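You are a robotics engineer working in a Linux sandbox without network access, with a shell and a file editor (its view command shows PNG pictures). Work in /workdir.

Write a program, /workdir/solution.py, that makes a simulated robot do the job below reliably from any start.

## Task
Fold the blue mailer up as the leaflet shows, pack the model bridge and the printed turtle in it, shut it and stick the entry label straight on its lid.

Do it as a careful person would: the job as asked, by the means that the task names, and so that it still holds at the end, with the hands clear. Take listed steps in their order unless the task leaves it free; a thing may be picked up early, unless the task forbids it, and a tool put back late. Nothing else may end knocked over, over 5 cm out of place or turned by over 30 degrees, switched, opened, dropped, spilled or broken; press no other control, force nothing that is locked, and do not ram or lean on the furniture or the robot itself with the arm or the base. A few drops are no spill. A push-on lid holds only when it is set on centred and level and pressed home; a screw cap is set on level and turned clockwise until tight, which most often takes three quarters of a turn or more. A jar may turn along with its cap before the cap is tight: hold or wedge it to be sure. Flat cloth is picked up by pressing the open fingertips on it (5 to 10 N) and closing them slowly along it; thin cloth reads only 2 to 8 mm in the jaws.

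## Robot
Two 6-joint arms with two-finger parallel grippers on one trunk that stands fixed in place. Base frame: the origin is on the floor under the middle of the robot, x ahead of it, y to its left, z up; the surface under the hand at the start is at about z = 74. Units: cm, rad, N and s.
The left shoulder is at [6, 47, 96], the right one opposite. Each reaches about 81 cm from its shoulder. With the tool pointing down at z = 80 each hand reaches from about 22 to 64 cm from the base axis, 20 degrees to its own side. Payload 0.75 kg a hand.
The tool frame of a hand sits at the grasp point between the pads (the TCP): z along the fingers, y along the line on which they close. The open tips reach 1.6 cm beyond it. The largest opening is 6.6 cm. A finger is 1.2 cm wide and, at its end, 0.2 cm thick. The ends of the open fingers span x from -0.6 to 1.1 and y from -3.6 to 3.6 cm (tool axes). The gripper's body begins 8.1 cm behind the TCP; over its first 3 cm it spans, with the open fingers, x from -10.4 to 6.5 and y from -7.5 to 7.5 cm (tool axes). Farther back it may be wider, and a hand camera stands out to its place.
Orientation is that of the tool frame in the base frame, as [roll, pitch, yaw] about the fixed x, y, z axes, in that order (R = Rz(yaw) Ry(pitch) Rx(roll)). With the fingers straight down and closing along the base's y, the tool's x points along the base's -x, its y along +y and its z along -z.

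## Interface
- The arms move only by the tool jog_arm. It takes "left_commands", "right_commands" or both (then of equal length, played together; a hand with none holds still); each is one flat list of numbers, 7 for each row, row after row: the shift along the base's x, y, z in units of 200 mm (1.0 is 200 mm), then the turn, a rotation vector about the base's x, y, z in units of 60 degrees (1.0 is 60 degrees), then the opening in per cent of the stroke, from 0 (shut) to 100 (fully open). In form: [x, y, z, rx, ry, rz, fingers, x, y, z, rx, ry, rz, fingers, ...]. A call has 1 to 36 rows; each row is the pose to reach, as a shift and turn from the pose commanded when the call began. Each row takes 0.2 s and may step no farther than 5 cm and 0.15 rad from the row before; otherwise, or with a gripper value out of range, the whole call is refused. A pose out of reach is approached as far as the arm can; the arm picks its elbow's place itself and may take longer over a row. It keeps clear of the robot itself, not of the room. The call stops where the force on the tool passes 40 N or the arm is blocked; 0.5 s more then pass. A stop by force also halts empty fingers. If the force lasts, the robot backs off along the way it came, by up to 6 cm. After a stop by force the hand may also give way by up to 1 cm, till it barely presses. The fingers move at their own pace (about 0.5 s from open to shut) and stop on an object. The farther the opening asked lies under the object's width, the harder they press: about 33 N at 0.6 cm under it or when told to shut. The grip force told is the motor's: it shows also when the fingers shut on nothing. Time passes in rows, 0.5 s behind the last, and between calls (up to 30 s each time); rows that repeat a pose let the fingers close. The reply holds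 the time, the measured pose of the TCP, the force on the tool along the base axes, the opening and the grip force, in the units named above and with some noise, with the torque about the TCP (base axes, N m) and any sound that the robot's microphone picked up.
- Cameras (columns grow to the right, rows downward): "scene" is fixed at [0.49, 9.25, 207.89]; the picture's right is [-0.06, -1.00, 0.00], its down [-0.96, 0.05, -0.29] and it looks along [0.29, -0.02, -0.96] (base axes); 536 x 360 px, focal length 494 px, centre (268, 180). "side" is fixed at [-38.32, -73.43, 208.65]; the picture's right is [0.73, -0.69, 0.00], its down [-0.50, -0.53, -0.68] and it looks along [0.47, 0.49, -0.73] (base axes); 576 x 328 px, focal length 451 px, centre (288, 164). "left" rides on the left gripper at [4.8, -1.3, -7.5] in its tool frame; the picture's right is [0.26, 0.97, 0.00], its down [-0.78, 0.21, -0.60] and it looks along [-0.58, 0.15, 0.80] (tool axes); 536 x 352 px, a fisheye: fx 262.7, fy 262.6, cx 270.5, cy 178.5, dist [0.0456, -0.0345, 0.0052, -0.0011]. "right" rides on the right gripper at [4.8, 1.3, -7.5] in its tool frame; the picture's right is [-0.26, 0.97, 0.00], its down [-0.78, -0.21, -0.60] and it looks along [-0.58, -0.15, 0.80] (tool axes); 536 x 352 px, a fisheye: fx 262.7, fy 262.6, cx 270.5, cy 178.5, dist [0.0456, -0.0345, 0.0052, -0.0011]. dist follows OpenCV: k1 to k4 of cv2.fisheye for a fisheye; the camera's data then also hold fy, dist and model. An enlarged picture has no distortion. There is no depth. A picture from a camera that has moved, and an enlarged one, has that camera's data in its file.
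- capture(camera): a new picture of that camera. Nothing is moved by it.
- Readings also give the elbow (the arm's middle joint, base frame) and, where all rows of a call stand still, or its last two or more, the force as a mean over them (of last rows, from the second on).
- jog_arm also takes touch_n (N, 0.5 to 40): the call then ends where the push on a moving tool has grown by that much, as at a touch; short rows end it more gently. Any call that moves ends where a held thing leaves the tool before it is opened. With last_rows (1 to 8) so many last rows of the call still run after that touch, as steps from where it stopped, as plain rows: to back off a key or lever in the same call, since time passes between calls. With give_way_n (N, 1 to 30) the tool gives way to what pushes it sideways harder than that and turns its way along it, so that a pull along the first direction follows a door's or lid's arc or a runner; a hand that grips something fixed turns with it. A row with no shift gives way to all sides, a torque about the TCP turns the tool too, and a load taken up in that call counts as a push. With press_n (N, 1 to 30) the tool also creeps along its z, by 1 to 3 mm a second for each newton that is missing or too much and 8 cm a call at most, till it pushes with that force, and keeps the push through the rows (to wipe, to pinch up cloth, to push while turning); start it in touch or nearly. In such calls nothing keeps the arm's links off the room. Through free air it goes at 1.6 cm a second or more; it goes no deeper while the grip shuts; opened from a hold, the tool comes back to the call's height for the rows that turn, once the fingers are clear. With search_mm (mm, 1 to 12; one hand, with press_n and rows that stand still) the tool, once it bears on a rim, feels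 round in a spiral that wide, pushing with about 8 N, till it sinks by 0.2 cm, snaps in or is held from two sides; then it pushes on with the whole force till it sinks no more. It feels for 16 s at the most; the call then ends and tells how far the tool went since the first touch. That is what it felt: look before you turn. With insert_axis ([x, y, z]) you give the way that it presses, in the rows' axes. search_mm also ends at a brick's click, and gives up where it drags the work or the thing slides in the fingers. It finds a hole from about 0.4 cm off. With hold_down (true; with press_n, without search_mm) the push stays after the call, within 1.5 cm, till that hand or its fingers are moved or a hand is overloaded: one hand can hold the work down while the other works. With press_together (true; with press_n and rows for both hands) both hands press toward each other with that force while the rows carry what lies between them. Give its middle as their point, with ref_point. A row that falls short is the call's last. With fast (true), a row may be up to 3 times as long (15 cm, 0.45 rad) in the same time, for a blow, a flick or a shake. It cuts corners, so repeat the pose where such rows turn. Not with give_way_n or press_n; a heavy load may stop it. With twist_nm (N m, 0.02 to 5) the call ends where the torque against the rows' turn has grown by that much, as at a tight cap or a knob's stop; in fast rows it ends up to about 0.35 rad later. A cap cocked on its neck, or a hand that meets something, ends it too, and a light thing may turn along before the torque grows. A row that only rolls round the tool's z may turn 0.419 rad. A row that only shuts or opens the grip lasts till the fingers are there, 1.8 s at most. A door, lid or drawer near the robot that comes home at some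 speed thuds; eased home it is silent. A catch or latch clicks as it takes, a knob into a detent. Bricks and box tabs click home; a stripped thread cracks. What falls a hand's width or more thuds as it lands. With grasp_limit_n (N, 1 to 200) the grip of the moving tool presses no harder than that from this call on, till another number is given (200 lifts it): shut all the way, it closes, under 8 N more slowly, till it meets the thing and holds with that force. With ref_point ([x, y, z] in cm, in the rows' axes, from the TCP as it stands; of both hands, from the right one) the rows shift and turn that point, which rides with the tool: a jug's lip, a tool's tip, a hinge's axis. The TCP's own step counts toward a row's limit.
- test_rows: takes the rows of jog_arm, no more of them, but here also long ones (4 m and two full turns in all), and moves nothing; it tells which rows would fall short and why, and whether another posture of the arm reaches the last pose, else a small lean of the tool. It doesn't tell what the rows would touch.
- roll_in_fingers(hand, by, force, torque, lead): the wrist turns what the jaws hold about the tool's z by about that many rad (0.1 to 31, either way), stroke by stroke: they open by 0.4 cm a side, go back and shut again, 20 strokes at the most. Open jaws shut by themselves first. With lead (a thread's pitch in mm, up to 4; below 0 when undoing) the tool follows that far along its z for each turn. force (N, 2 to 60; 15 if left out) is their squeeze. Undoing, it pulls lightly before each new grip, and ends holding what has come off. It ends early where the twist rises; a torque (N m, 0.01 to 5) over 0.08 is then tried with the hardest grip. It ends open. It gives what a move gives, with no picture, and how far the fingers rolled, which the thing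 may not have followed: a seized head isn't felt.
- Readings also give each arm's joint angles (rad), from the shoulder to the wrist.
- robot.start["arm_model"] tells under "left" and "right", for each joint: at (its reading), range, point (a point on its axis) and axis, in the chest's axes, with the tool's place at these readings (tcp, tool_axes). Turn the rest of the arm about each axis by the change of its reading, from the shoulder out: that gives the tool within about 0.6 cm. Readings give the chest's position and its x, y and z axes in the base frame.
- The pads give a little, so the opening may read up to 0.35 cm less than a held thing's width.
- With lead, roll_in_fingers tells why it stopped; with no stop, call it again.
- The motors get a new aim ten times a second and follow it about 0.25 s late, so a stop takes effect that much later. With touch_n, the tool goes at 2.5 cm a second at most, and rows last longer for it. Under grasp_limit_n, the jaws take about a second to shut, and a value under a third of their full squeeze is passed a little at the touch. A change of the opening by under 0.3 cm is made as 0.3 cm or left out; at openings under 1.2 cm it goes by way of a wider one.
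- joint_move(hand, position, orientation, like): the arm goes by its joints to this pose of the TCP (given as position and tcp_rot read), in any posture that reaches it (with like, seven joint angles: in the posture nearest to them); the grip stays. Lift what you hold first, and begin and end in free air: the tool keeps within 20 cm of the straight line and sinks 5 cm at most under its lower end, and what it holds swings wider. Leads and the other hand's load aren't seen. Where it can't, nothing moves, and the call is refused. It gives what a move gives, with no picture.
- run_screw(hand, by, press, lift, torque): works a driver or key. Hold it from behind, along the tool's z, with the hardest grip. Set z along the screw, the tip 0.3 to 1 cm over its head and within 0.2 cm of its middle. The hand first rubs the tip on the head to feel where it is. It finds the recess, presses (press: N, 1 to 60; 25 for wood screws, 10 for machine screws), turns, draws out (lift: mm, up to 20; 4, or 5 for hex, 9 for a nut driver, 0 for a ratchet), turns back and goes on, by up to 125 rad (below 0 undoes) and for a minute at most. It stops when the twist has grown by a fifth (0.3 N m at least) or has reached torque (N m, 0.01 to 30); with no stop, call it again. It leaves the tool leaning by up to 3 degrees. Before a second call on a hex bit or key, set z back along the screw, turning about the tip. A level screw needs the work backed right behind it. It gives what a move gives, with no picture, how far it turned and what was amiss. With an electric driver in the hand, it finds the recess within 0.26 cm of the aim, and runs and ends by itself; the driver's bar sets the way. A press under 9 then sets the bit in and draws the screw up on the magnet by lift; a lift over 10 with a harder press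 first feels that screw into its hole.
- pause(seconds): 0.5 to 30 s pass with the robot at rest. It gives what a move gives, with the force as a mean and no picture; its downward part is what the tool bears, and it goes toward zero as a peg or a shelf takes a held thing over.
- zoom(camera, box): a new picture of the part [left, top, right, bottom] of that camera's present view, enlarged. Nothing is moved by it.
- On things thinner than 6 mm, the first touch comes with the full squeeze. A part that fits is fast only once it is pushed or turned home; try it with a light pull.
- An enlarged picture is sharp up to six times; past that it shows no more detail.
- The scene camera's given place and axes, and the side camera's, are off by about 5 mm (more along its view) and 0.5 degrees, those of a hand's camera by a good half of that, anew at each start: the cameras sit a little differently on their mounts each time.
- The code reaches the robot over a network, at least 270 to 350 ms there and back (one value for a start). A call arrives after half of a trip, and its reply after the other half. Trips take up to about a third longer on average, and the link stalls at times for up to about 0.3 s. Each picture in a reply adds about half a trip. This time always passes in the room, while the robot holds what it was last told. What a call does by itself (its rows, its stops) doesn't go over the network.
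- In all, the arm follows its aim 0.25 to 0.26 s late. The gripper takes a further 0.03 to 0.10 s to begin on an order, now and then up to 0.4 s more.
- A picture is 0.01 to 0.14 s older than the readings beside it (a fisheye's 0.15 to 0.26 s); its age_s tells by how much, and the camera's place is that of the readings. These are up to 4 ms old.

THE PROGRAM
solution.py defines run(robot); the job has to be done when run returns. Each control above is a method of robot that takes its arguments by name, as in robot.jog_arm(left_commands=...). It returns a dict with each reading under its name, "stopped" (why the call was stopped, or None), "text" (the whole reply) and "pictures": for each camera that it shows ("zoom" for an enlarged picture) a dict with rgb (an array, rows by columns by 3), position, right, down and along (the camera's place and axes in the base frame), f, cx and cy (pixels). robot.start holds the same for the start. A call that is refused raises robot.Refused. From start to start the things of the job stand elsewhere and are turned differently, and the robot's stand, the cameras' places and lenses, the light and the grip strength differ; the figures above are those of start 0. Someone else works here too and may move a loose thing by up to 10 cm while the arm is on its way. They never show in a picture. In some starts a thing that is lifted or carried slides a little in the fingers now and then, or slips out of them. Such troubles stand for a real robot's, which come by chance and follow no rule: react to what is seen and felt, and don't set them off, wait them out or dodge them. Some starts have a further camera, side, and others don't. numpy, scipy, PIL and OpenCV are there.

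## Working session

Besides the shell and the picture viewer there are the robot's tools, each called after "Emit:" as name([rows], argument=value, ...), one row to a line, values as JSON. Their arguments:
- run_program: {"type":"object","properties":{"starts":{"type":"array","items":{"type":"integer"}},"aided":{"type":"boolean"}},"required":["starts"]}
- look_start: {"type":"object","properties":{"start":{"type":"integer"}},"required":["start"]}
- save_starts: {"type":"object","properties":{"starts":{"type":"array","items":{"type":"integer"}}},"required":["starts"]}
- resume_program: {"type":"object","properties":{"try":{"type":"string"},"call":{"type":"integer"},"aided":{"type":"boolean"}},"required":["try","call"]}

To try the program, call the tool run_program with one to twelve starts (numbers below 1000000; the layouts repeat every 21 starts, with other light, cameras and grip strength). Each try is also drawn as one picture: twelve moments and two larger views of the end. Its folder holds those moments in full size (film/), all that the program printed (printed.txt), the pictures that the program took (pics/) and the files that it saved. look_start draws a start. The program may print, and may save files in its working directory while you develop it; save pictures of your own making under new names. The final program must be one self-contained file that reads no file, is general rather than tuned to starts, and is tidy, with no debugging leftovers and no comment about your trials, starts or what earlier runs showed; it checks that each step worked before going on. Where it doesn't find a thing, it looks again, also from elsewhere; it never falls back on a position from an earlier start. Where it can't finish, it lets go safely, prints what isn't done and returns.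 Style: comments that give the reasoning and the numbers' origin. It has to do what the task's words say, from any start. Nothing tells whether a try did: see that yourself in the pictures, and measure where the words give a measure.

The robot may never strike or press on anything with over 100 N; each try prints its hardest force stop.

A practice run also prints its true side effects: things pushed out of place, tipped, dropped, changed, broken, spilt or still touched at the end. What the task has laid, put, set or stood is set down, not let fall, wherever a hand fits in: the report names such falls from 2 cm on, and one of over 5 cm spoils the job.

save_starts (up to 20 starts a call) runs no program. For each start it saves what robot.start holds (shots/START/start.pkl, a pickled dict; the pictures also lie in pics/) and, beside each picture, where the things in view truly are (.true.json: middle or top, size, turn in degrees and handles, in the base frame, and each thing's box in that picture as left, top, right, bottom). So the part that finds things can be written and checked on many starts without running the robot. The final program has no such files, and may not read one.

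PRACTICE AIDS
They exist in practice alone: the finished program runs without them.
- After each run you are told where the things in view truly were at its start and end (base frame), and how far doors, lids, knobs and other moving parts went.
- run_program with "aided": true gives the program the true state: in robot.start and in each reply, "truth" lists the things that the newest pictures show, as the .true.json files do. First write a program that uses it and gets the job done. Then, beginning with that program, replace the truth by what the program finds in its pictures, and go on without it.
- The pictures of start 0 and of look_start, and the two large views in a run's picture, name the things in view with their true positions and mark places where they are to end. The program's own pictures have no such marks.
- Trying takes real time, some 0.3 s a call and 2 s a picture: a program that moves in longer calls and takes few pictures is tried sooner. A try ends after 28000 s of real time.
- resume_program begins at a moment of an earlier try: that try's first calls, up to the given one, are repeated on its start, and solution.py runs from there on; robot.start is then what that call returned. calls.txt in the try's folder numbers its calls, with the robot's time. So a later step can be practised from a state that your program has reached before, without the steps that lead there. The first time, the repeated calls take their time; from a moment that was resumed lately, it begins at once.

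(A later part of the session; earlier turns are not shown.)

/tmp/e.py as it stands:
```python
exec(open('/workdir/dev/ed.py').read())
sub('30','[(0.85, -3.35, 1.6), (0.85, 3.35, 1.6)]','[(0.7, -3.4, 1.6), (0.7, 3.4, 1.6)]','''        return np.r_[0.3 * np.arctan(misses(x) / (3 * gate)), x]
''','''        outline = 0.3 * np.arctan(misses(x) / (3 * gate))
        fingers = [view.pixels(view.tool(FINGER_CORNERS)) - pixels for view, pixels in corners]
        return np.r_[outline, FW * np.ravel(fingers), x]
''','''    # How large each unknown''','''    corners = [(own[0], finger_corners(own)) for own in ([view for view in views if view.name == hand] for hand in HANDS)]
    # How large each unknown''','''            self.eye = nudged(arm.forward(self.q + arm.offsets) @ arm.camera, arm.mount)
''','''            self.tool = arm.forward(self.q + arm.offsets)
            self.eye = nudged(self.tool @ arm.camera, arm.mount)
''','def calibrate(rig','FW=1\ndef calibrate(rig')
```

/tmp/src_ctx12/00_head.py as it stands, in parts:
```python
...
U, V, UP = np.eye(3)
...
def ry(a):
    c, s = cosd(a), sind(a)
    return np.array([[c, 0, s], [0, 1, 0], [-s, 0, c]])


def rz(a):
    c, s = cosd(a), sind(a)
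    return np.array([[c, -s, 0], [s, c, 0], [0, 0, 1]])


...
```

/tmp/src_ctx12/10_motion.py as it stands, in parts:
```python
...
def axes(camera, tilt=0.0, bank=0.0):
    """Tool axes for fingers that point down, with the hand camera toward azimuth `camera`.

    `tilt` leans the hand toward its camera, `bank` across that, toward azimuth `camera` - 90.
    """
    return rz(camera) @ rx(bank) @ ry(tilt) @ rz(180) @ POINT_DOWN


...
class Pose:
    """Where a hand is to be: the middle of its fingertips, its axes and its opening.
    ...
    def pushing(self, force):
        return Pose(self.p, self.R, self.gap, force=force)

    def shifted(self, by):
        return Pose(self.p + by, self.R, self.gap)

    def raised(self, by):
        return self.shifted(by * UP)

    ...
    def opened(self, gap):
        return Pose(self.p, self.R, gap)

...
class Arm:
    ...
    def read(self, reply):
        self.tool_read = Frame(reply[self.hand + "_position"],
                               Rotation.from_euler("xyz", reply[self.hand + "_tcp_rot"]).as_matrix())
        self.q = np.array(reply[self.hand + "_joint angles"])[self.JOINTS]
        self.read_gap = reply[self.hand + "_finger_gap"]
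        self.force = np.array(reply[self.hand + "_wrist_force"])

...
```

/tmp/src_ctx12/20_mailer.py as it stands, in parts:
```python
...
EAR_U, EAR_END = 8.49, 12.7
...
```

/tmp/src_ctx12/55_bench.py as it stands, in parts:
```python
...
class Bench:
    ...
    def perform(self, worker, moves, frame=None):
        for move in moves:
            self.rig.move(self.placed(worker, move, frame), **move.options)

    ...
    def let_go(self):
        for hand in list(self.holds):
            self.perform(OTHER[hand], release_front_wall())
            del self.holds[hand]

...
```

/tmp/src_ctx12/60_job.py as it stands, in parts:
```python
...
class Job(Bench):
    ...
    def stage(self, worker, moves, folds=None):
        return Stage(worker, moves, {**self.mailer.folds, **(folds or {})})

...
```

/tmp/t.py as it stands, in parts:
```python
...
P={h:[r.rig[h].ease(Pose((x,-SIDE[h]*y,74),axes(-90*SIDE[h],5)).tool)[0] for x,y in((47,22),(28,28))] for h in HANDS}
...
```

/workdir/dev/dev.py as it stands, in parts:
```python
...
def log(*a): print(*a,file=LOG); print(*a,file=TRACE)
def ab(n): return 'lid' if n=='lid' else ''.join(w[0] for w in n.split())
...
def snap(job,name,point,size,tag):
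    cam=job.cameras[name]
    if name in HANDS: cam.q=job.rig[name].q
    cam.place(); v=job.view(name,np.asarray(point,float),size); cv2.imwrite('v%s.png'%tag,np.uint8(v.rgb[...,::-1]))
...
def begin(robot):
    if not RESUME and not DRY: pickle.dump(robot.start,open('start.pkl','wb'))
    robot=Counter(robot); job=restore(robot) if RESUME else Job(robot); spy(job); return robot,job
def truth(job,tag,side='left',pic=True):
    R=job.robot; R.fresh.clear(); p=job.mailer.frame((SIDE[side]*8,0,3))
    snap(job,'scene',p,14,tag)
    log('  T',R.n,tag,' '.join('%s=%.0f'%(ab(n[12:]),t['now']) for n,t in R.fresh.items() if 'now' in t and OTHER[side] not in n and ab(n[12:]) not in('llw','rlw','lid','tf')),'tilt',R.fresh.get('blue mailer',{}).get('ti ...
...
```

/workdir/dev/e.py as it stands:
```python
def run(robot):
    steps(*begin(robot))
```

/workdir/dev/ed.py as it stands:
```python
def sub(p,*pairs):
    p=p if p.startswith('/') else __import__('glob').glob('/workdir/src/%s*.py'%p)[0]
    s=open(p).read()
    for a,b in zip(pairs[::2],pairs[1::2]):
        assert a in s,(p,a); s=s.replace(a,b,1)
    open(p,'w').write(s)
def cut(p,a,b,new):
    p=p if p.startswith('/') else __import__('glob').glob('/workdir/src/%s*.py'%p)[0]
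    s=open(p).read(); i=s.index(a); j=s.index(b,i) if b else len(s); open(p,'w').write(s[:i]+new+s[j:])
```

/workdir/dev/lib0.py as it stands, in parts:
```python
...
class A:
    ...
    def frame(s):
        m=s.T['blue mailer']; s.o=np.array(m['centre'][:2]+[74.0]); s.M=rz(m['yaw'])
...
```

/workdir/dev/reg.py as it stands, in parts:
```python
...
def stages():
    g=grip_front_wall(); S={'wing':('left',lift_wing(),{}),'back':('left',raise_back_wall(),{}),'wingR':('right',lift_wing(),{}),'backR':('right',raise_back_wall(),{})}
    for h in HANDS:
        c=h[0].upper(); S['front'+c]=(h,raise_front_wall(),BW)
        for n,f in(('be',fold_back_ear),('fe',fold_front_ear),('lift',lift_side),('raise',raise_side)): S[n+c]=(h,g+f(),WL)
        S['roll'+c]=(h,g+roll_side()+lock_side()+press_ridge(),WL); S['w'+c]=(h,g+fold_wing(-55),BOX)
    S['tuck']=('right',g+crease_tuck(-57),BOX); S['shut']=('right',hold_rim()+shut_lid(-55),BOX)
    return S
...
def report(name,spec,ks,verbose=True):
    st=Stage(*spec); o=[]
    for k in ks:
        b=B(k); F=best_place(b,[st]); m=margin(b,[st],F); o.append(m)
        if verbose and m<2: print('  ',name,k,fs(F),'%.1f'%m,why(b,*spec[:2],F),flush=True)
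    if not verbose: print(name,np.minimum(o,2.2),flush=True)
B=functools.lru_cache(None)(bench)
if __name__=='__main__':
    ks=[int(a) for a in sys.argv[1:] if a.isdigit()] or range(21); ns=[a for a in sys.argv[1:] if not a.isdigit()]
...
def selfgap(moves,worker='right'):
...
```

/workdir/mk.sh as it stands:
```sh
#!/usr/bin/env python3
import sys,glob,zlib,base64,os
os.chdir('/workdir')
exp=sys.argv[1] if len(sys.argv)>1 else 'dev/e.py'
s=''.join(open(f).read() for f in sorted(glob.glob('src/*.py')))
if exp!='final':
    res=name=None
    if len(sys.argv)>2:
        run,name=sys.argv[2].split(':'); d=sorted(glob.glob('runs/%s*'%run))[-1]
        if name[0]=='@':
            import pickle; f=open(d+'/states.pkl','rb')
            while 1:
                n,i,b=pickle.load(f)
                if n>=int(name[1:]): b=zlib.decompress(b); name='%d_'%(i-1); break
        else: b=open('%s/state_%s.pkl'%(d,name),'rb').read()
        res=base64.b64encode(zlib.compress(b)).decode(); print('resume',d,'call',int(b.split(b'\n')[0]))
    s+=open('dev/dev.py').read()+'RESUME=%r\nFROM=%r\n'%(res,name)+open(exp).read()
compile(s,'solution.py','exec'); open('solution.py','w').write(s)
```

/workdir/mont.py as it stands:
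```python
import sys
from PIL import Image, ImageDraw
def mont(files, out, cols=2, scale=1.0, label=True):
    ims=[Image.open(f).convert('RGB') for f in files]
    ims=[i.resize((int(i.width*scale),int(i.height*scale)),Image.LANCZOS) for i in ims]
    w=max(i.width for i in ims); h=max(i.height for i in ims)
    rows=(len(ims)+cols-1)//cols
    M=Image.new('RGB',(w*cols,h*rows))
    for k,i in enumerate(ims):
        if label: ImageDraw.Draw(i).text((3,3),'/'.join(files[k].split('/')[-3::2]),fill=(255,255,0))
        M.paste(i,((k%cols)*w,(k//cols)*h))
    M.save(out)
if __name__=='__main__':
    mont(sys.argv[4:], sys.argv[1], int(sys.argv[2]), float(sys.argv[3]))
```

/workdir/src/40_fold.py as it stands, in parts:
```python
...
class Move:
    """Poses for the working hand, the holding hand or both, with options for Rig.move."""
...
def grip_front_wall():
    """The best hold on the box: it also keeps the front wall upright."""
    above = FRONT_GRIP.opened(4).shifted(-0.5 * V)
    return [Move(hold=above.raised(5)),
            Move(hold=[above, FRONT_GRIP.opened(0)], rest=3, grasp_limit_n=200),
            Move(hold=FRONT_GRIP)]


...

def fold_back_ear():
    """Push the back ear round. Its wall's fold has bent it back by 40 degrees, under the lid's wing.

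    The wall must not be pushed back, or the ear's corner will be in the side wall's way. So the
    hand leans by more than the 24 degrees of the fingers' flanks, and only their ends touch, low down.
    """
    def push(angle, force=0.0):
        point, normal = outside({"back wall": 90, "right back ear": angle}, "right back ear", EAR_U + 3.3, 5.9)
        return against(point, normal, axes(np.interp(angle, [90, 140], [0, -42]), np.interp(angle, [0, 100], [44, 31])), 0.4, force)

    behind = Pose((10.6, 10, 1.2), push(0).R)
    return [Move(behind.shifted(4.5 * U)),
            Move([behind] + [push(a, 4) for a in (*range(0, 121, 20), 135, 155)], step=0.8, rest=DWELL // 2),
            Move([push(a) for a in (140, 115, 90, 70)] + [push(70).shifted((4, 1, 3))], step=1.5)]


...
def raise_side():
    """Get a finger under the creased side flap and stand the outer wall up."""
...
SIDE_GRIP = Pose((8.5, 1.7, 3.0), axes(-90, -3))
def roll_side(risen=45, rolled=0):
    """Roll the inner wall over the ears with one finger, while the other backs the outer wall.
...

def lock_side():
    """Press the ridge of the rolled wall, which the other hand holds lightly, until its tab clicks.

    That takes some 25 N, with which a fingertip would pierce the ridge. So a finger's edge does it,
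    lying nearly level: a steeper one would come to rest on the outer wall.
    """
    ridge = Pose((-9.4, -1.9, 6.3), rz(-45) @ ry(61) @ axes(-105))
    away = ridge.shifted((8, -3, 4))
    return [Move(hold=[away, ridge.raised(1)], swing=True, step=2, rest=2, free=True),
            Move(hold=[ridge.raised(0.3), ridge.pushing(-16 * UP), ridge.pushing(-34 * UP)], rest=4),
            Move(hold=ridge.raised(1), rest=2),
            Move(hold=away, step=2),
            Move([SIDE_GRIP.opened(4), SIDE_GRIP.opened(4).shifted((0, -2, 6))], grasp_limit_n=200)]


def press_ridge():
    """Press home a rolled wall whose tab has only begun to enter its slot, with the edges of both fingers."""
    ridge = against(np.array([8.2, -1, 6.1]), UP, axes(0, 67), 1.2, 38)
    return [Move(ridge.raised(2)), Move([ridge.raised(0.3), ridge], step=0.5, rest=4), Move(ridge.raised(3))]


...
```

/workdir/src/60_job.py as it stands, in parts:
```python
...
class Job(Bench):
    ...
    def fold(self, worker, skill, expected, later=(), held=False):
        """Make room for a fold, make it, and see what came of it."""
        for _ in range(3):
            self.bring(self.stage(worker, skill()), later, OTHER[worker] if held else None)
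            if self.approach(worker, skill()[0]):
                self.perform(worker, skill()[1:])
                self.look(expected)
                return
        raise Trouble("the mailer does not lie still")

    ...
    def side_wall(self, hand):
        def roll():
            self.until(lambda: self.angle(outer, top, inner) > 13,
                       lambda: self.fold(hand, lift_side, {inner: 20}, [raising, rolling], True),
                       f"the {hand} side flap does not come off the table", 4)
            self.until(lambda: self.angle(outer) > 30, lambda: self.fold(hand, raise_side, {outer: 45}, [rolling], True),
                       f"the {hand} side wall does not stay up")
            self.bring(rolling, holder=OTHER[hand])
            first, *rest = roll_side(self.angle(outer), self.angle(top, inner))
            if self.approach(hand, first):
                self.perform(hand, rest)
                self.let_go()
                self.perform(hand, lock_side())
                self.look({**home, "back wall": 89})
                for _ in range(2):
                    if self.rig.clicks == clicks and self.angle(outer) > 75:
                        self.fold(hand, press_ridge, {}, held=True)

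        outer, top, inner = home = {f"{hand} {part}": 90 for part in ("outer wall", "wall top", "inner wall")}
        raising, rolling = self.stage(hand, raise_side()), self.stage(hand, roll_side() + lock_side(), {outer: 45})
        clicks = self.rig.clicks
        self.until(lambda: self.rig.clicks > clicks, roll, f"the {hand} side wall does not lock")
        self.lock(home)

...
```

Emit:
resume_program(try="090_start2", call=240, aided=true)

```text
start 2: the program ran to its end; ended at 588 s after 20 calls; force stops 0; side effects: cp box front is still touched; cp box right dust is still touched; picture: runs/091_start2/film.png
truly, at the start (base frame, cm): blue mailer middle [39.9, -11.1, 74.1], turned -96.0 degrees; model bridge middle [57.7, 14.9, 74.9], turned -53.0 degrees; blue mailer inside top [40.3, -11.1, 74.3], turned -96.0 degrees; printed turtle middle [26.2, 13.3, 74.8], turned -51.0 degrees; entry label middle [46.4, -38.0, 81.5], turned -69.0 degrees; blue mailer right outer wall middle [38.6, -22.7, 74.1], turned to -0.0 degrees (shut 90.0, open 0.0); blue mailer right front ear middle [31.5, -20.7, 74.1], turned to -0.0 degrees (shut 90.0, open 0.0); blue mailer right wall top middle [38.3, -25.9, 74.1], turned to -0.0 degrees (shut 90.0, open 0.0); blue mailer right inner wall middle [37.9, -29.0, 74.1], turned to -0.0 degrees (shut 90.0, open 0.0); blue mailer left front ear middle [33.8, 0.2, 74.1], turned to -0.0 degrees (shut 90.0, open 0.0); blue mailer right back ear middle [46.1, -22.3, 74.1], turned to 0.0 degrees (shut 90.0, open 0.0); blue mailer front wall middle [32.5, -10.3, 74.1], turned to 0.0 degrees (shut 90.0, open 0.0); blue mailer back wall middle [47.4, -11.9, 74.1], turned to -0.0 degrees (shut 90.0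, open 0.0); blue mailer left wall top middle [41.6, 3.7, 74.1], turned to -0.0 degrees (shut 90.0, open 0.0); blue mailer left inner wall middle [41.9, 6.8, 74.1], turned to -0.0 degrees (shut 90.0, open 0.0); blue mailer left outer wall middle [41.2, 0.5, 74.1], turned to -0.0 degrees (shut 90.0, open 0.0)
truly, at the end (base frame, cm): blue mailer middle [40.3, 4.9, 74.4], turned -90.0 degrees; model bridge middle [38.2, 51.7, 74.9], turned 178.0 degrees; blue mailer inside top [40.7, 4.9, 74.6], turned -90.0 degrees; printed turtle middle [46.8, 45.8, 74.8], turned 1.0 degrees; entry label middle [46.4, -38.0, 81.5], turned -69.0 degrees; blue mailer front wall middle [35.7, 4.9, 77.0], turned to 93.0 degrees (shut 90.0, open 0.0); blue mailer right back ear middle [43.3, -3.6, 77.7], turned to 90.8 degrees (shut 90.0, open 0.0); blue mailer left front ear middle [37.6, 13.5, 76.9], turned to 85.8 degrees (shut 90.0, open 0.0); blue mailer right lid wing middle [49.3, -4.8, 83.1], turned to 5.4 degrees (shut 90.0, open 0.0); blue mailer right outer wall middle [40.4, -6.8, 74.5], turned to 1.0 degrees (shut 90.0, open 0.0); blue mailer back wall middle [45.3, 4.9, 77.6], turned to 79.1 degrees (shut 90.0, open 0.0); blue mailer left back ear middle [43.3, 13.6, 77.7], turned to 85.1 degrees (shut 90.0, open 0.0); blue mailer right front ear middle [37.7, -3.7, 76.9], turned to 86.5 degrees (shut 90.0, open 0.0); blue mailer right wall top middle [40.4, -10.0, 74.5], turned to 0.1 degrees (shut 90.0, open 0.0); blue mailer left outer wall middle [40.3, 16.6, 74.5], turned to 0.9 degrees (shut 90.0, open 0.0); blue mailer lid middle [49.4, 4.9, 82.9], turned to -48.7 degrees (shut 90.0, open 0.0)
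truly, parts that move: blue mailer right outer wall turns from 90 (shut) to 0 (open) degrees: -0 at the start, -0 to 1.2 on the way, 1 at the end; blue mailer right front ear turns from 90 (shut) to 0 (open) degrees: -0 at the start, -12.5 to 156.9 on the way, 86.5 at the end; blue mailer right wall top turns from 90 (shut) to 0 (open) degrees: -0 at the start, -0 to 0.1 on the way, 0.1 at the end; blue mailer right inner wall turns from 90 (shut) to 0 (open) degrees: -0 at the start, -0 to 0.1 on the way, 0.1 at the end; blue mailer left front ear turns from 90 (shut) to 0 (open) degrees: -0 at the start, -12.5 to 156.1 on the way, 85.8 at the end; blue mailer right back ear turns from 90 (shut) to 0 (open) degrees: 0 at the start, -43.5 to 155.3 on the way, 90.8 at the end; blue mailer front wall turns from 90 (shut) to 0 (open) degrees: 0 at the start, 0 to 93.1 on the way, 93 at the end; blue mailer back wall turns from 90 (shut) to 0 (open) degrees: -0 at the start, -0 to 94.7 on the way, 79.1 at the end
```

```bash
cd /workdir && cat runs/091_start2/log.txt | cut -c1-150
```

```text
  T 245 a fw=89 rbe=91 row=0 rwt=0 riw=0 bw=82 rfe=87 tilt 0
  T 247 p88 rbe=91 fw=93 row=1 rfe=87 rwt=0 bw=93 riw=0 tilt 4
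  T 249 r rbe=91 fw=93 row=1 rwt=0 rfe=87 bw=85 riw=0 tilt 4
  T 251 p94 rbe=91 fw=93 row=1 rfe=87 rwt=0 bw=93 riw=0 tilt 5
  T 253 r rbe=91 fw=93 row=1 bw=87 rfe=87 rwt=0 tilt 4
  T 256 p96 rbe=91 fw=93 row=1 rfe=86 bw=93 rwt=0 tilt 4
  T 258 r fw=93 rbe=91 row=1 bw=79 rfe=86 rwt=0 tilt 4
  T 260 later fw=93 rbe=91 row=1 bw=79 rfe=86 rwt=0 tilt 4
```

```bash
cd /workdir
python3 - <<'E'
exec(open('dev/ed.py').read())
cut('40','def lock_side():','def press_ridge','''def right_back_wall():
    """Pull the back wall upright by its far ear: while it leans, the corner of its near ear props the rolled wall."""
    grip = Pose((EAR_U, 1.9, 2.4), axes(-90, 0, -6))
    upright = grip.shifted((0, -0.4, -0.9))
    return [Move(hold=grip.opened(4).raised(5.5), swing=True, step=2, rest=1, free=True),
            Move(hold=[grip.opened(4), grip], rest=5, grasp_limit_n=10),
            Move(hold=upright.pushing(-4 * UP), step=0.3, rest=3),
            Move(hold=upright.opened(4), rest=2, grasp_limit_n=200),
            Move(hold=upright.opened(4).raised(6.5))]


def lock_side():
    """Press the ridge of the rolled wall, which the other hand holds lightly, until its tab clicks.

    That takes some 25 N, with which a fingertip would pierce the ridge. So a finger's edge does it,
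    lying nearly level: a steeper one would come to rest on the outer wall.
    """
    ridge = Pose((-9.4, -1.9, 6.3), rz(-45) @ ry(61) @ axes(-105))
    away = ridge.shifted((8, -3, 4))
    return [Move(hold=[away, ridge.raised(1)], swing=True, step=2, rest=2, free=True),
            Move(hold=[ridge.raised(0.3), ridge.pushing(-16 * UP), ridge.pushing(-34 * UP)], rest=4),
            Move(hold=ridge.raised(1), rest=2),
            Move(hold=away, step=2)]


def release_side():
    return [Move(SIDE_GRIP.opened(4), rest=2, grasp_limit_n=200), Move(SIDE_GRIP.opened(4).shifted((0, -2, 6)))]


''')
sub('60','''                self.perform(hand, lock_side())
''','''                for _ in range(3):
                    if self.rig.clicks == clicks:
                        self.perform(hand, locking)
                self.perform(hand, release_side())
''','''        raising, rolling = self.stage(hand, raise_side()), self.stage(hand, roll_side() + lock_side(), {outer: 45})
''','''        locking = lock_side() if self.locked else right_back_wall() + lock_side()
        raising, rolling = self.stage(hand, raise_side()), self.stage(hand, roll_side() + locking, {outer: 45})
''')
E
cat > dev/x.py <<'E'
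def run(robot):
    robot,job=begin(robot); rig=job.rig; h='right'
    T=lambda t: truth(job,t,h)
    job.let_go(); T('grip')
    for i,m in enumerate(right_back_wall()+lock_side()+release_side()):
        job.perform(h,[m])
        if i in(1,2,4,6,8,10): T('m%d'%i)
E
for s in 2 7 8; do grep -n "== 4" runs/088_start$s/log.txt; awk '/== 4/{f=1} f' runs/088_start$s/trace.txt | grep -B1 -A2 " 8.5  *1.7  *3" | head -4; done; python3 - <<'E'
exec(open('/workdir/dev/reg.py').read().replace("__name__=='__main__'","0"))
print(selfgap([Move(SIDE_GRIP)]+right_back_wall()+lock_side()))
for k in (5,3,9,7): report('r',('right',grip_front_wall()+roll_side()+right_back_wall()+lock_side(),WL),[k])
report('be',stages()['beR'],[5,3,9,7]);report('be',stages()['beL'],[5,3,9,7])
E
```

```text
21:== 4: call 229, 542 s sim, 699 real
19:== 4: call 229, 517 s sim, 671 real
20:== 4: call 226, 517 s sim, 662 real
hh-0.0@6.1 tab3.6@7.1
   r 5 (35 10 -115) 1.6 Hj31.6@14.1 Wj11.6@5.8 Wsing1.7@4.0 Hcmd1.7@14.2 Wplat1.9@4.0
   r 3 (41 6 -110) 1.6 Hj31.6@14.1 Wsing1.6@4.0 Wlabel1.7@4.0 Wj12.0@5.8
   r 7 (44 -2 -80) 1.8 Wj11.8@7.1 Wfeed2.0@4.0 Hj12.1@14.1
   be 5 (30 21 -100) 0.5 Wj10.5@4.9 Wfeed0.8@3.0 Hplat0.8@1.0 Hcmd1.3@2.0 Wsing1.6@4.2 Wplat1.7@4.7
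   be 5 (36 18 -100) 1.6 Wsing1.6@4.9 Wleaf1.9@4.0 Hj12.0@1.1
```

```bash
cd /workdir && for s in 2 7 8; do awk '/== 4/{f=1} f' runs/088_start$s/trace.txt | grep  "8.5 1.7 3" | head -1 | cut -c1-150; done; python3 - <<'E'
exec(open('/workdir/dev/reg.py').read().replace("__name__=='__main__'","0"))
s=open('/tmp/src_ctx12/40_fold.py').read(); i=s.index('def fold_back_ear'); exec(s[i:s.index('\n\n\n',i)])
report('be',stages()['beR'],[5,3,9,7]);report('be',stages()['beL'],[5,3,9,7])
E
```

```text
    m 261 f l [-2.3 -4.5  3.4] e[-0.2 -0.1 -0.2] F[-2 -1 21] g0.2 | r [8.5 1.7 3. ] e[-0.1 -0.5 -0.3] F[ 1 -2  1] g0.8
    m 279 f l [-2.5 -4.5  3.4] e[-0.2  0.  -0.1] F[-1  2 17] g0.2 | r [8.5 1.7 3. ] e[-0.  -0.1 -0. ] F[-10  -1   0] g0.8
    m 258 f l [-2.6 -4.6  3.4] e[-0.1 -0.  -0. ] F[ 0  0 20] g0.2 | r [8.5 1.7 3. ] e[-0.1 -0.3 -0.2] F[ 9 -9  0] g0.9
   be 5 (33 -10 -85) 0.3 Wsing0.4@5.2 Wfeed1.0@4.0 Hplat1.4@1.0 Hsing1.7@1.0 Hcmd1.8@2.0
   be 5 (34 8 -95) 0.9 Wsing0.9@5.2 Wleaf1.5@3.0 Hsing1.8@1.0
```

```bash
cd /workdir && ./mk.sh dev/x.py 088_start8:@258
```

```text
resume runs/088_start8 call 258
```

Emit:
resume_program(try="088_start8", call=258, aided=true)

```text
start 8: the program ran to its end; ended at 634 s after 20 calls; force stops 0; side effects: none; picture: runs/092_start8/film.png
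truly, at the start (base frame, cm): blue mailer middle [40.7, -3.6, 74.1], turned -110.0 degrees; model bridge middle [57.1, 11.9, 74.9], turned 65.0 degrees; blue mailer inside top [41.1, -3.8, 74.3], turned -110.0 degrees; printed turtle middle [36.7, 25.0, 74.8], turned 46.0 degrees; entry label middle [48.6, -34.1, 81.5], turned -99.0 degrees; blue mailer left front ear middle [37.3, 8.7, 74.1], turned to -0.0 degrees (shut 90.0, open 0.0); blue mailer left outer wall middle [44.6, 7.4, 74.1], turned to -0.0 degrees (shut 90.0, open 0.0); blue mailer left wall top middle [45.7, 10.4, 74.1], turned to -0.0 degrees (shut 90.0, open 0.0); blue mailer left inner wall middle [46.8, 13.3, 74.1], turned to -0.0 degrees (shut 90.0, open 0.0); blue mailer front wall middle [33.6, -1.1, 74.1], turned to 0.0 degrees (shut 90.0, open 0.0); blue mailer right outer wall middle [36.7, -14.6, 74.1], turned to -0.0 degrees (shut 90.0, open 0.0); blue mailer right front ear middle [30.2, -11.0, 74.1], turned to -0.0 degrees (shut 90.0, open 0.0); blue mailer right wall top middle [35.6, -17.6, 74.1], turned to -0.0 degrees (shut 90.0, open 0.0); blue mailer right inner wall middle [34.6, -20.5, 74.1], turned to -0.0 degrees (shut 90.0, open 0.0); blue mailer right back ear middle [44.0, -16.0, 74.1], turned to 0.0 degrees (shut 90.0, open 0.0); blue mailer left back ear middle [51.1, 3.8, 74.1], turned to 0.0 degrees (shut 90.0, open 0.0)
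truly, at the end (base frame, cm): blue mailer middle [40.0, 3.9, 74.1], turned -92.0 degrees; model bridge middle [45.3, 45.9, 74.9], turned 36.0 degrees; blue mailer inside top [40.4, 3.9, 74.3], turned -92.0 degrees; printed turtle middle [51.2, 52.5, 74.8], turned -180.0 degrees; entry label middle [48.6, -34.1, 81.5], turned -99.0 degrees; blue mailer right inner wall middle [39.7, -5.7, 80.1], turned to 66.3 degrees (shut 90.0, open 0.0); blue mailer right wall top middle [39.6, -8.4, 79.0], turned to 44.7 degrees (shut 90.0, open 0.0); blue mailer right lid wing middle [47.8, -6.1, 82.6], turned to 1.2 degrees (shut 90.0, open 0.0); blue mailer right back ear middle [42.4, -4.7, 76.8], turned to 88.7 degrees (shut 90.0, open 0.0); blue mailer front wall middle [35.3, 4.1, 77.0], turned to 88.3 degrees (shut 90.0, open 0.0); blue mailer right front ear middle [37.0, -4.6, 76.9], turned to 86.8 degrees (shut 90.0, open 0.0); blue mailer right outer wall middle [39.7, -6.7, 76.4], turned to 51.6 degrees (shut 90.0, open 0.0); blue mailer lid middle [48.2, 3.6, 82.5], turned to -53.9 degrees (shut 90.0, open 0.0); blue mailer back wall middle [44.6, 3.8, 77.0], turned to 90.7 degrees (shut 90.0, open 0.0); blue mailer left front ear middle [37.6, 12.6, 76.9], turned to 86.1 degrees (shut 90.0, open 0.0); blue mailer left back ear middle [42.9, 12.3, 76.8], turned to 89.1 degrees (shut 90.0, open 0.0)
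truly, parts that move: blue mailer left front ear turns from 90 (shut) to 0 (open) degrees: -0 at the start, -0 to 86.2 on the way, 86.1 at the end; blue mailer left outer wall turns from 90 (shut) to 0 (open) degrees: -0 at the start, -0 to 0.9 on the way, 0.8 at the end; blue mailer left wall top turns from 90 (shut) to 0 (open) degrees: -0 at the start, -0 to -0 on the way, -0 at the end; blue mailer left inner wall turns from 90 (shut) to 0 (open) degrees: -0 at the start, -0 to -0 on the way, -0 at the end; blue mailer front wall turns from 90 (shut) to 0 (open) degrees: 0 at the start, 0 to 91.5 on the way, 88.3 at the end; blue mailer right outer wall turns from 90 (shut) to 0 (open) degrees: -0 at the start, -0 to 90 on the way, 51.6 at the end; blue mailer right front ear turns from 90 (shut) to 0 (open) degrees: -0 at the start, -0 to 89.5 on the way, 86.8 at the end; blue mailer right wall top turns from 90 (shut) to 0 (open) degrees: -0 at the start, -0 to 70 on the way, 44.7 at the end
```

```bash
cd /workdir && cat runs/092_start8/trace.txt | cut -c1-150
```

```text
    m 259 f l [-2.6 -4.6  8.4] e[0.1 0.1 0.2] F[ 1 -1 -5] g4.1
  T 260 grip riw=111 rbe=90 row=90 rwt=69 rfe=90 fw=92 bw=79 tilt 0
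    m 261 f l [-8.5  1.9  7.9] e[-0.   0.   0.1] F[-6 -5  0] g4.1
    m 262 f l [-8.5  1.9  2.4] e[ 0.   0.  -0.1] F[-1  0  2] g0.3
  T 263 m1 riw=111 rbe=90 row=90 rwt=69 rfe=90 tilt 0
    m 264 f l [-8.5  1.5  1.5] e[0.1 0.  0.1] F[-1 -1  7] g0.3
  T 265 m2 rbe=90 riw=111 row=90 rwt=69 rfe=90 tilt 0
    m 266 f l [-8.5  1.5  1.5] e[-0.1 -0.2 -0.3] F[-1  0  1] g4.0
    m 267 f l [-8.5  1.5  8. ] e[ 0.  -0.1  0.1] F[ 0  0 -4] g4.0
  T 268 m4 rbe=90 riw=111 row=90 rwt=69 rfe=90 bw=91 tilt 0
    m 270 f l [ 9.4 -1.9  7.3] e[-0.1 -0.1  0.1] F[-6 -2  3] g0.0
    m 271 f l [ 9.4 -1.9  6.3] e[ 0.1 -0.   0. ] F[ 1  0 27] g0.0
  T 272 m6 rbe=90 riw=110 row=90 rwt=70 rfe=90 bw=91 fw=92 tilt 0
    m 273 f l [ 9.4 -1.9  7.3] e[ 0.2 -0.1 -0. ] F[ 5  4 -5] g0.0
    m 274 f l [ 1.4 -4.9 10.3] e[0.1 0.1 0.1] F[ 6  2 -5] g0.0
  T 275 m8 rbe=90 riw=110 row=90 rwt=70 rfe=90 fw=92 bw=91 tilt 0
    m 276 f r [8.5 1.7 3. ] e[ 0.1  0.  -0.2] F[ 6 -6  0] g4.0
    m 277 f r [ 8.5 -0.3  9. ] e[-0.1 -0.   0. ] F[-9  8 -2] g4.0
  T 278 m10 riw=66 rwt=45 rbe=89 fw=88 rfe=87 row=52 bw=91 tilt 0
```

```bash
cd /workdir && python3 mont.py /tmp/a.png 2 1 runs/092_start8/vgrip.png runs/092_start8/vm6.png runs/092_start8/vm10.png runs/090_start2/va.png
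```

```text
(no output)
```

View /tmp/a.png

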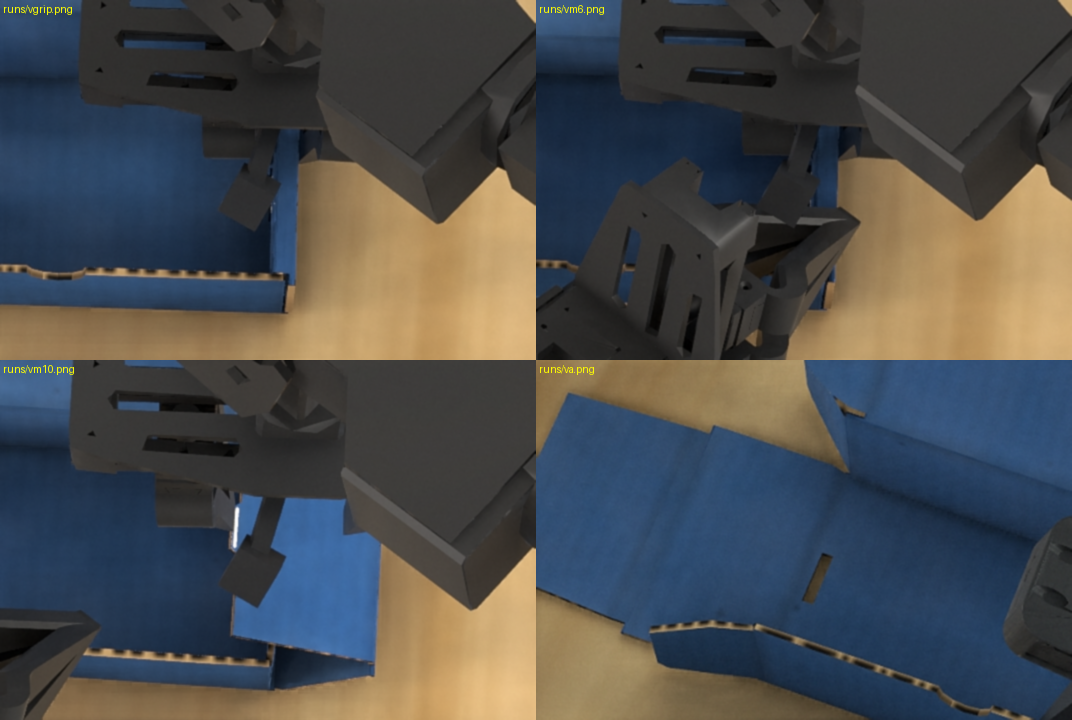

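```bash
cd /workdir
cat > dev/x.py <<'E'
def run(robot):
    robot,job=begin(robot); rig=job.rig; h='right'
    def T(tag):
        R=job.robot; R.fresh.clear(); snap(job,'scene',job.mailer.frame((8,0,3)),14,tag)
        log('  T',R.n,tag,' '.join('%s=%.1f'%(ab(n[12:]),t['now']) for n,t in R.fresh.items() if 'now' in t and ab(n[12:]) in('row','rwt','riw','rbe','rfe','bw')))
    L=lock_side(); ridge=L[1].hold[1].raised(0); P=lambda *m: job.perform(h,m)
    job.let_go(); T('grip')
    P(L[0],Move(hold=[ridge.raised(.3),ridge.pushing(-8*UP)],rest=2)); T('light')
    P(Move(SIDE_GRIP.opened(1.5),rest=3)); T('open')
    P(Move(hold=ridge.pushing(-34*UP),rest=2)); T('hard')
    P(Move(SIDE_GRIP,rest=4,grasp_limit_n=20)); T('shut')
    P(*L[2:]); T('off'); P(*release_side()); T('free')
E
./mk.sh dev/x.py 088_start8:@258
```

```text
resume runs/088_start8 call 258
```

Emit:
resume_program(try="088_start8", call=258, aided=true)

```text
start 8: the program ran to its end; ended at 618 s after 18 calls; force stops 0; side effects: none; picture: runs/093_start8/film.png
truly, at the start (base frame, cm): blue mailer middle [40.7, -3.6, 74.1], turned -110.0 degrees; model bridge middle [57.1, 11.9, 74.9], turned 65.0 degrees; blue mailer inside top [41.1, -3.8, 74.3], turned -110.0 degrees; printed turtle middle [36.7, 25.0, 74.8], turned 46.0 degrees; entry label middle [48.6, -34.1, 81.5], turned -99.0 degrees; blue mailer left front ear middle [37.3, 8.7, 74.1], turned to -0.0 degrees (shut 90.0, open 0.0); blue mailer left outer wall middle [44.6, 7.4, 74.1], turned to -0.0 degrees (shut 90.0, open 0.0); blue mailer left wall top middle [45.7, 10.4, 74.1], turned to -0.0 degrees (shut 90.0, open 0.0); blue mailer left inner wall middle [46.8, 13.3, 74.1], turned to -0.0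 degrees (shut 90.0, open 0.0); blue mailer front wall middle [33.6, -1.1, 74.1], turned to 0.0 degrees (shut 90.0, open 0.0); blue mailer right outer wall middle [36.7, -14.6, 74.1], turned to -0.0 degrees (shut 90.0, open 0.0); blue mailer right front ear middle [30.2, -11.0, 74.1], turned to -0.0 degrees (shut 90.0, open 0.0); blue mailer right wall top middle [35.6, -17.6, 74.1], turned to -0.0 degrees (shut 90.0, open 0.0); blue mailer right inner wall middle [34.6, -20.5, 74.1], turned to -0.0 degrees (shut 90.0, open 0.0); blue mailer right back ear middle [44.0, -16.0, 74.1], turned to 0.0 degrees (shut 90.0, open 0.0); blue mailer left back ear middle [51.1, 3.8, 74.1], turned to 0.0 degrees (shut 90.0, open 0.0)
truly, at the end (base frame, cm): blue mailer middle [40.2, 3.8, 74.1], turned -93.0 degrees; model bridge middle [45.3, 45.9, 74.9], turned 36.0 degrees; blue mailer inside top [40.6, 3.8, 74.3], turned -93.0 degrees; printed turtle middle [51.2, 52.5, 74.8], turned -180.0 degrees; entry label middle [48.6, -34.1, 81.5], turned -99.0 degrees; blue mailer right inner wall middle [39.7, -5.8, 80.1], turned to 66.3 degrees (shut 90.0, open 0.0); blue mailer right wall top middle [39.6, -8.5, 79.0], turned to 44.7 degrees (shut 90.0, open 0.0); blue mailer right back ear middle [43.0, -4.9, 77.2], turned to 85.8 degrees (shut 90.0, open 0.0); blue mailer front wall middle [35.4, 4.1, 77.0], turned to 88.3 degrees (shut 90.0, open 0.0); blue mailer right front ear middle [37.1, -4.6, 76.9], turned to 86.8 degrees (shut 90.0, open 0.0); blue mailer right outer wall middle [39.7, -6.8, 76.4], turned to 51.6 degrees (shut 90.0, open 0.0); blue mailer right lid wing middle [49.5, -6.3, 81.7], turned to 1.2 degrees (shut 90.0, open 0.0); blue mailer back wall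 middle [45.4, 3.6, 77.0], turned to 78.9 degrees (shut 90.0, open 0.0); blue mailer left front ear middle [37.8, 12.6, 76.9], turned to 86.1 degrees (shut 90.0, open 0.0); blue mailer lid middle [50.0, 3.4, 81.6], turned to -54.0 degrees (shut 90.0, open 0.0); blue mailer left back ear middle [43.8, 12.1, 77.2], turned to 91.2 degrees (shut 90.0, open 0.0)
truly, parts that move: blue mailer left front ear turns from 90 (shut) to 0 (open) degrees: -0 at the start, -0 to 86.2 on the way, 86.1 at the end; blue mailer left outer wall turns from 90 (shut) to 0 (open) degrees: -0 at the start, -0 to 0.9 on the way, 0.9 at the end; blue mailer left wall top turns from 90 (shut) to 0 (open) degrees: -0 at the start, -0 to -0 on the way, -0 at the end; blue mailer left inner wall turns from 90 (shut) to 0 (open) degrees: -0 at the start, -0 to -0 on the way, -0 at the end; blue mailer front wall turns from 90 (shut) to 0 (open) degrees: 0 at the start, 0 to 91.5 on the way, 88.3 at the end; blue mailer right outer wall turns from 90 (shut) to 0 (open) degrees: -0 at the start, -0 to 90 on the way, 51.6 at the end; blue mailer right front ear turns from 90 (shut) to 0 (open) degrees: -0 at the start, -0 to 89.5 on the way, 86.8 at the end; blue mailer right wall top turns from 90 (shut) to 0 (open) degrees: -0 at the start, -0 to 71.4 on the way, 44.7 at the end
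```

```bash
cd /workdir && cat runs/093_start8/trace.txt | cut -c1-150
```

```text
    m 259 f l [-2.6 -4.6  8.4] e[0.1 0.1 0.2] F[ 1 -1 -5] g4.1
  T 260 grip riw=110.9 rbe=89.5 row=90.0 rwt=69.1 rfe=89.5 bw=78.9
    m 262 f l [ 9.4 -1.9  7.3] e[ 0.1 -0.  -0. ] F[-5 -3  2] g0.0
    m 263 f l [ 9.4 -1.9  6.3] e[ 0.1  0.  -0. ] F[-4 -2 10] g0.0
  T 264 light riw=111.2 rbe=89.5 row=90.0 rwt=68.8 rfe=89.5 bw=78.9
    m 265 f l [ 9.4 -1.9  6.3] e[ 0.1  0.  -0. ] F[-3 -1  9] g0.0 | r [8.5 1.7 3. ] e[ 0.  -0.1 -0.2] F[ 4 -6  0] g1.5
  T 266 open riw=105.3 rbe=89.5 row=89.8 rwt=69.6 rfe=89.4 bw=78.9
    m 267 f l [ 9.4 -1.9  6.3] e[ 0.1  0.  -0.1] F[ 2  3 26] g0.0
  T 268 hard riw=103.2 rbe=89.5 row=89.6 rwt=71.4 rfe=89.4 bw=78.9
    m 269 f l [ 9.4 -1.9  6.3] e[ 0.1  0.  -0.1] F[ 1  1 29] g0.0 | r [8.5 1.7 3. ] e[-0.  -0.1 -0.2] F[ 2 -3  0] g1.1
  T 270 shut riw=105.2 rbe=89.5 row=89.7 rwt=70.5 rfe=89.4 bw=78.9
    m 271 f l [ 9.4 -1.9  7.3] e[ 0.1 -0.1  0.1] F[ 5  3 -6] g0.0
    m 272 f l [ 1.4 -4.9 10.3] e[0.  0.1 0.1] F[ 6  2 -4] g0.0
  T 273 off riw=110.5 rbe=89.5 row=90.0 rwt=69.5 rfe=89.5 bw=78.9
    m 274 f r [8.5 1.7 3. ] e[ 0.  -0.  -0.1] F[ 5 -6  1] g4.0
    m 275 f r [ 8.5 -0.3  9. ] e[-0.1 -0.  -0. ] F[-10   9  -3] g4.0
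  T 276 free riw=66.3 rwt=44.7 rbe=85.8 rfe=86.8 row=51.6 bw=78.9
```

```bash
cd /workdir && sed -i "s/    job.let_go(); T('grip')/    job.let_go(); P(*right_back_wall()); T('grip')/" dev/x.py && ./mk.sh dev/x.py 088_start8:@258
```

```text
resume runs/088_start8 call 258
```

Emit:
resume_program(try="088_start8", call=258, aided=true)

```text
start 8: the program ran to its end; ended at 639 s after 23 calls; force stops 0; side effects: none; picture: runs/094_start8/film.png
truly, at the start (base frame, cm): blue mailer middle [40.7, -3.6, 74.1], turned -110.0 degrees; model bridge middle [57.1, 11.9, 74.9], turned 65.0 degrees; blue mailer inside top [41.1, -3.8, 74.3], turned -110.0 degrees; printed turtle middle [36.7, 25.0, 74.8], turned 46.0 degrees; entry label middle [48.6, -34.1, 81.5], turned -99.0 degrees; blue mailer left front ear middle [37.3, 8.7, 74.1], turned to -0.0 degrees (shut 90.0, open 0.0); blue mailer left outer wall middle [44.6, 7.4, 74.1], turned to -0.0 degrees (shut 90.0, open 0.0); blue mailer left wall top middle [45.7, 10.4, 74.1], turned to -0.0 degrees (shut 90.0, open 0.0); blue mailer left inner wall middle [46.8, 13.3, 74.1], turned to -0.0 degrees (shut 90.0, open 0.0); blue mailer front wall middle [33.6, -1.1, 74.1], turned to 0.0 degrees (shut 90.0, open 0.0); blue mailer right outer wall middle [36.7, -14.6, 74.1], turned to -0.0 degrees (shut 90.0, open 0.0); blue mailer right front ear middle [30.2, -11.0, 74.1], turned to -0.0 degrees (shut 90.0, open 0.0); blue mailer right wall top middle [35.6, -17.6, 74.1], turned to -0.0 degrees (shut 90.0, open 0.0); blue mailer right inner wall middle [34.6, -20.5, 74.1], turned to -0.0 degrees (shut 90.0, open 0.0); blue mailer right back ear middle [44.0, -16.0, 74.1], turned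 to 0.0 degrees (shut 90.0, open 0.0); blue mailer left back ear middle [51.1, 3.8, 74.1], turned to 0.0 degrees (shut 90.0, open 0.0)
truly, at the end (base frame, cm): blue mailer middle [40.2, 3.9, 74.1], turned -92.0 degrees; model bridge middle [45.3, 45.9, 74.9], turned 36.0 degrees; blue mailer inside top [40.6, 3.9, 74.3], turned -92.0 degrees; printed turtle middle [51.2, 52.5, 74.8], turned -180.0 degrees; entry label middle [48.6, -34.1, 81.5], turned -99.0 degrees; blue mailer right inner wall middle [39.8, -5.7, 80.1], turned to 66.3 degrees (shut 90.0, open 0.0); blue mailer right wall top middle [39.6, -8.4, 79.0], turned to 44.7 degrees (shut 90.0, open 0.0); blue mailer right back ear middle [42.5, -4.8, 76.8], turned to 88.3 degrees (shut 90.0, open 0.0); blue mailer right lid wing middle [48.0, -6.2, 82.5], turned to 1.2 degrees (shut 90.0, open 0.0); blue mailer front wall middle [35.4, 4.1, 77.0], turned to 88.3 degrees (shut 90.0, open 0.0); blue mailer right front ear middle [37.1, -4.6, 76.9], turned to 86.8 degrees (shut 90.0, open 0.0); blue mailer right outer wall middle [39.7, -6.7, 76.4], turned to 51.7 degrees (shut 90.0, open 0.0); blue mailer lid middle [48.5, 3.5, 82.5], turned to -53.9 degrees (shut 90.0, open 0.0); blue mailer back wall middle [44.8, 3.7, 77.0], turned to 89.8 degrees (shut 90.0, open 0.0); blue mailer left front ear middle [37.8, 12.6, 76.9], turned to 86.1 degrees (shut 90.0, open 0.0); blue mailer left back ear middle [43.2, 12.3, 76.8], turned to 89.9 degrees (shut 90.0, open 0.0)
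truly, parts that move: blue mailer left front ear turns from 90 (shut) to 0 (open) degrees: -0 at the start, -0 to 86.2 on the way, 86.1 at the end; blue mailer left outer wall turns from 90 (shut) to 0 (open) degrees: -0 at the start, -0 to 0.9 on the way, 0.8 at the end; blue mailer left wall top turns from 90 (shut) to 0 (open) degrees: -0 at the start, -0 to -0 on the way, -0 at the end; blue mailer left inner wall turns from 90 (shut) to 0 (open) degrees: -0 at the start, -0 to -0 on the way, -0 at the end; blue mailer front wall turns from 90 (shut) to 0 (open) degrees: 0 at the start, 0 to 91.5 on the way, 88.3 at the end; blue mailer right outer wall turns from 90 (shut) to 0 (open) degrees: -0 at the start, -0 to 90.1 on the way, 51.7 at the end; blue mailer right front ear turns from 90 (shut) to 0 (open) degrees: -0 at the start, -0 to 89.5 on the way, 86.8 at the end; blue mailer right wall top turns from 90 (shut) to 0 (open) degrees: -0 at the start, -0 to 72.2 on the way, 44.7 at the end
```

```bash
cd /workdir && cat runs/094_start8/trace.txt | tail -n +7 | cut -c1-150
```

```text
  T 265 grip rbe=89.5 riw=111.0 row=90.0 rwt=69.0 rfe=89.5 bw=90.7
    m 267 f l [ 9.4 -1.9  7.3] e[-0.  -0.1 -0. ] F[-5 -4  4] g0.0
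    m 268 f l [ 9.4 -1.9  6.3] e[ 0.1 -0.1  0. ] F[-4 -3 10] g0.0
  T 269 light rbe=89.5 riw=111.3 row=90.0 rwt=68.7 rfe=89.5 bw=90.7
    m 270 f l [ 9.4 -1.9  6.3] e[ 0.1 -0.  -0.1] F[-3 -1  9] g0.0 | r [8.5 1.7 3. ] e[ 0.1  0.  -0.2] F[ 6 -5  1] g1.5
  T 271 open rbe=89.5 riw=104.3 row=89.7 rwt=70.2 rfe=89.4 bw=90.5
    m 272 f l [ 9.4 -1.9  6.3] e[ 0.1  0.1 -0. ] F[ 4  3 25] g0.0
  T 273 hard rbe=89.5 riw=101.6 row=89.5 rwt=72.2 rfe=89.4 bw=90.4
    m 274 f l [ 9.4 -1.9  6.3] e[ 0.1 -0.  -0. ] F[ 2  2 27] g0.0 | r [8.5 1.7 3. ] e[-0.  -0.  -0.1] F[ 7 -7  0] g1.1
  T 275 shut riw=102.9 rbe=89.5 row=89.5 rwt=71.5 rfe=89.4 bw=90.3
    m 276 f l [ 9.4 -1.9  7.3] e[ 0.1 -0.   0.1] F[ 6  3 -6] g0.0
    m 277 f l [ 1.4 -4.9 10.3] e[0.1 0.1 0.1] F[ 6  2 -5] g0.0
  T 278 off riw=110.0 rbe=89.5 row=90.1 rwt=70.1 rfe=89.5 bw=90.3
    m 279 f r [8.5 1.7 3. ] e[ 0.1  0.  -0.1] F[ 6 -6  2] g4.1
    m 280 f r [ 8.5 -0.3  9. ] e[-0.1 -0.   0.1] F[-10   8  -2] g4.0
  T 281 free riw=66.3 rwt=44.7 rbe=88.3 rfe=86.8 row=51.7 bw=89.8
```

```bash
cd /workdir && python3 - <<'E'
s=open('dev/x.py').read(); i=s.index("    job.let_go()")
open('dev/x.py','w').write(s[:i]+'''    job.let_go(); P(*right_back_wall())
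    P(*L[:2]); T('hard')
    P(Move(SIDE_GRIP.opened(1.5),rest=3)); T('open')
    for f in (26,20,14,8): P(Move(hold=ridge.pushing(-f*UP),rest=2)); T('f%d'%f)
    P(Move(hold=ridge.pushing(-34*UP),rest=2)); T('hard')
    P(Move(SIDE_GRIP.opened(1.5).raised(-1.5)),Move(SIDE_GRIP.raised(-1.5),rest=4,grasp_limit_n=30)); T('shut')
    P(*L[2:]); T('off'); P(*release_side()); T('free')
''')
E
./mk.sh dev/x.py 088_start8:@258
```

```text
resume runs/088_start8 call 258
```

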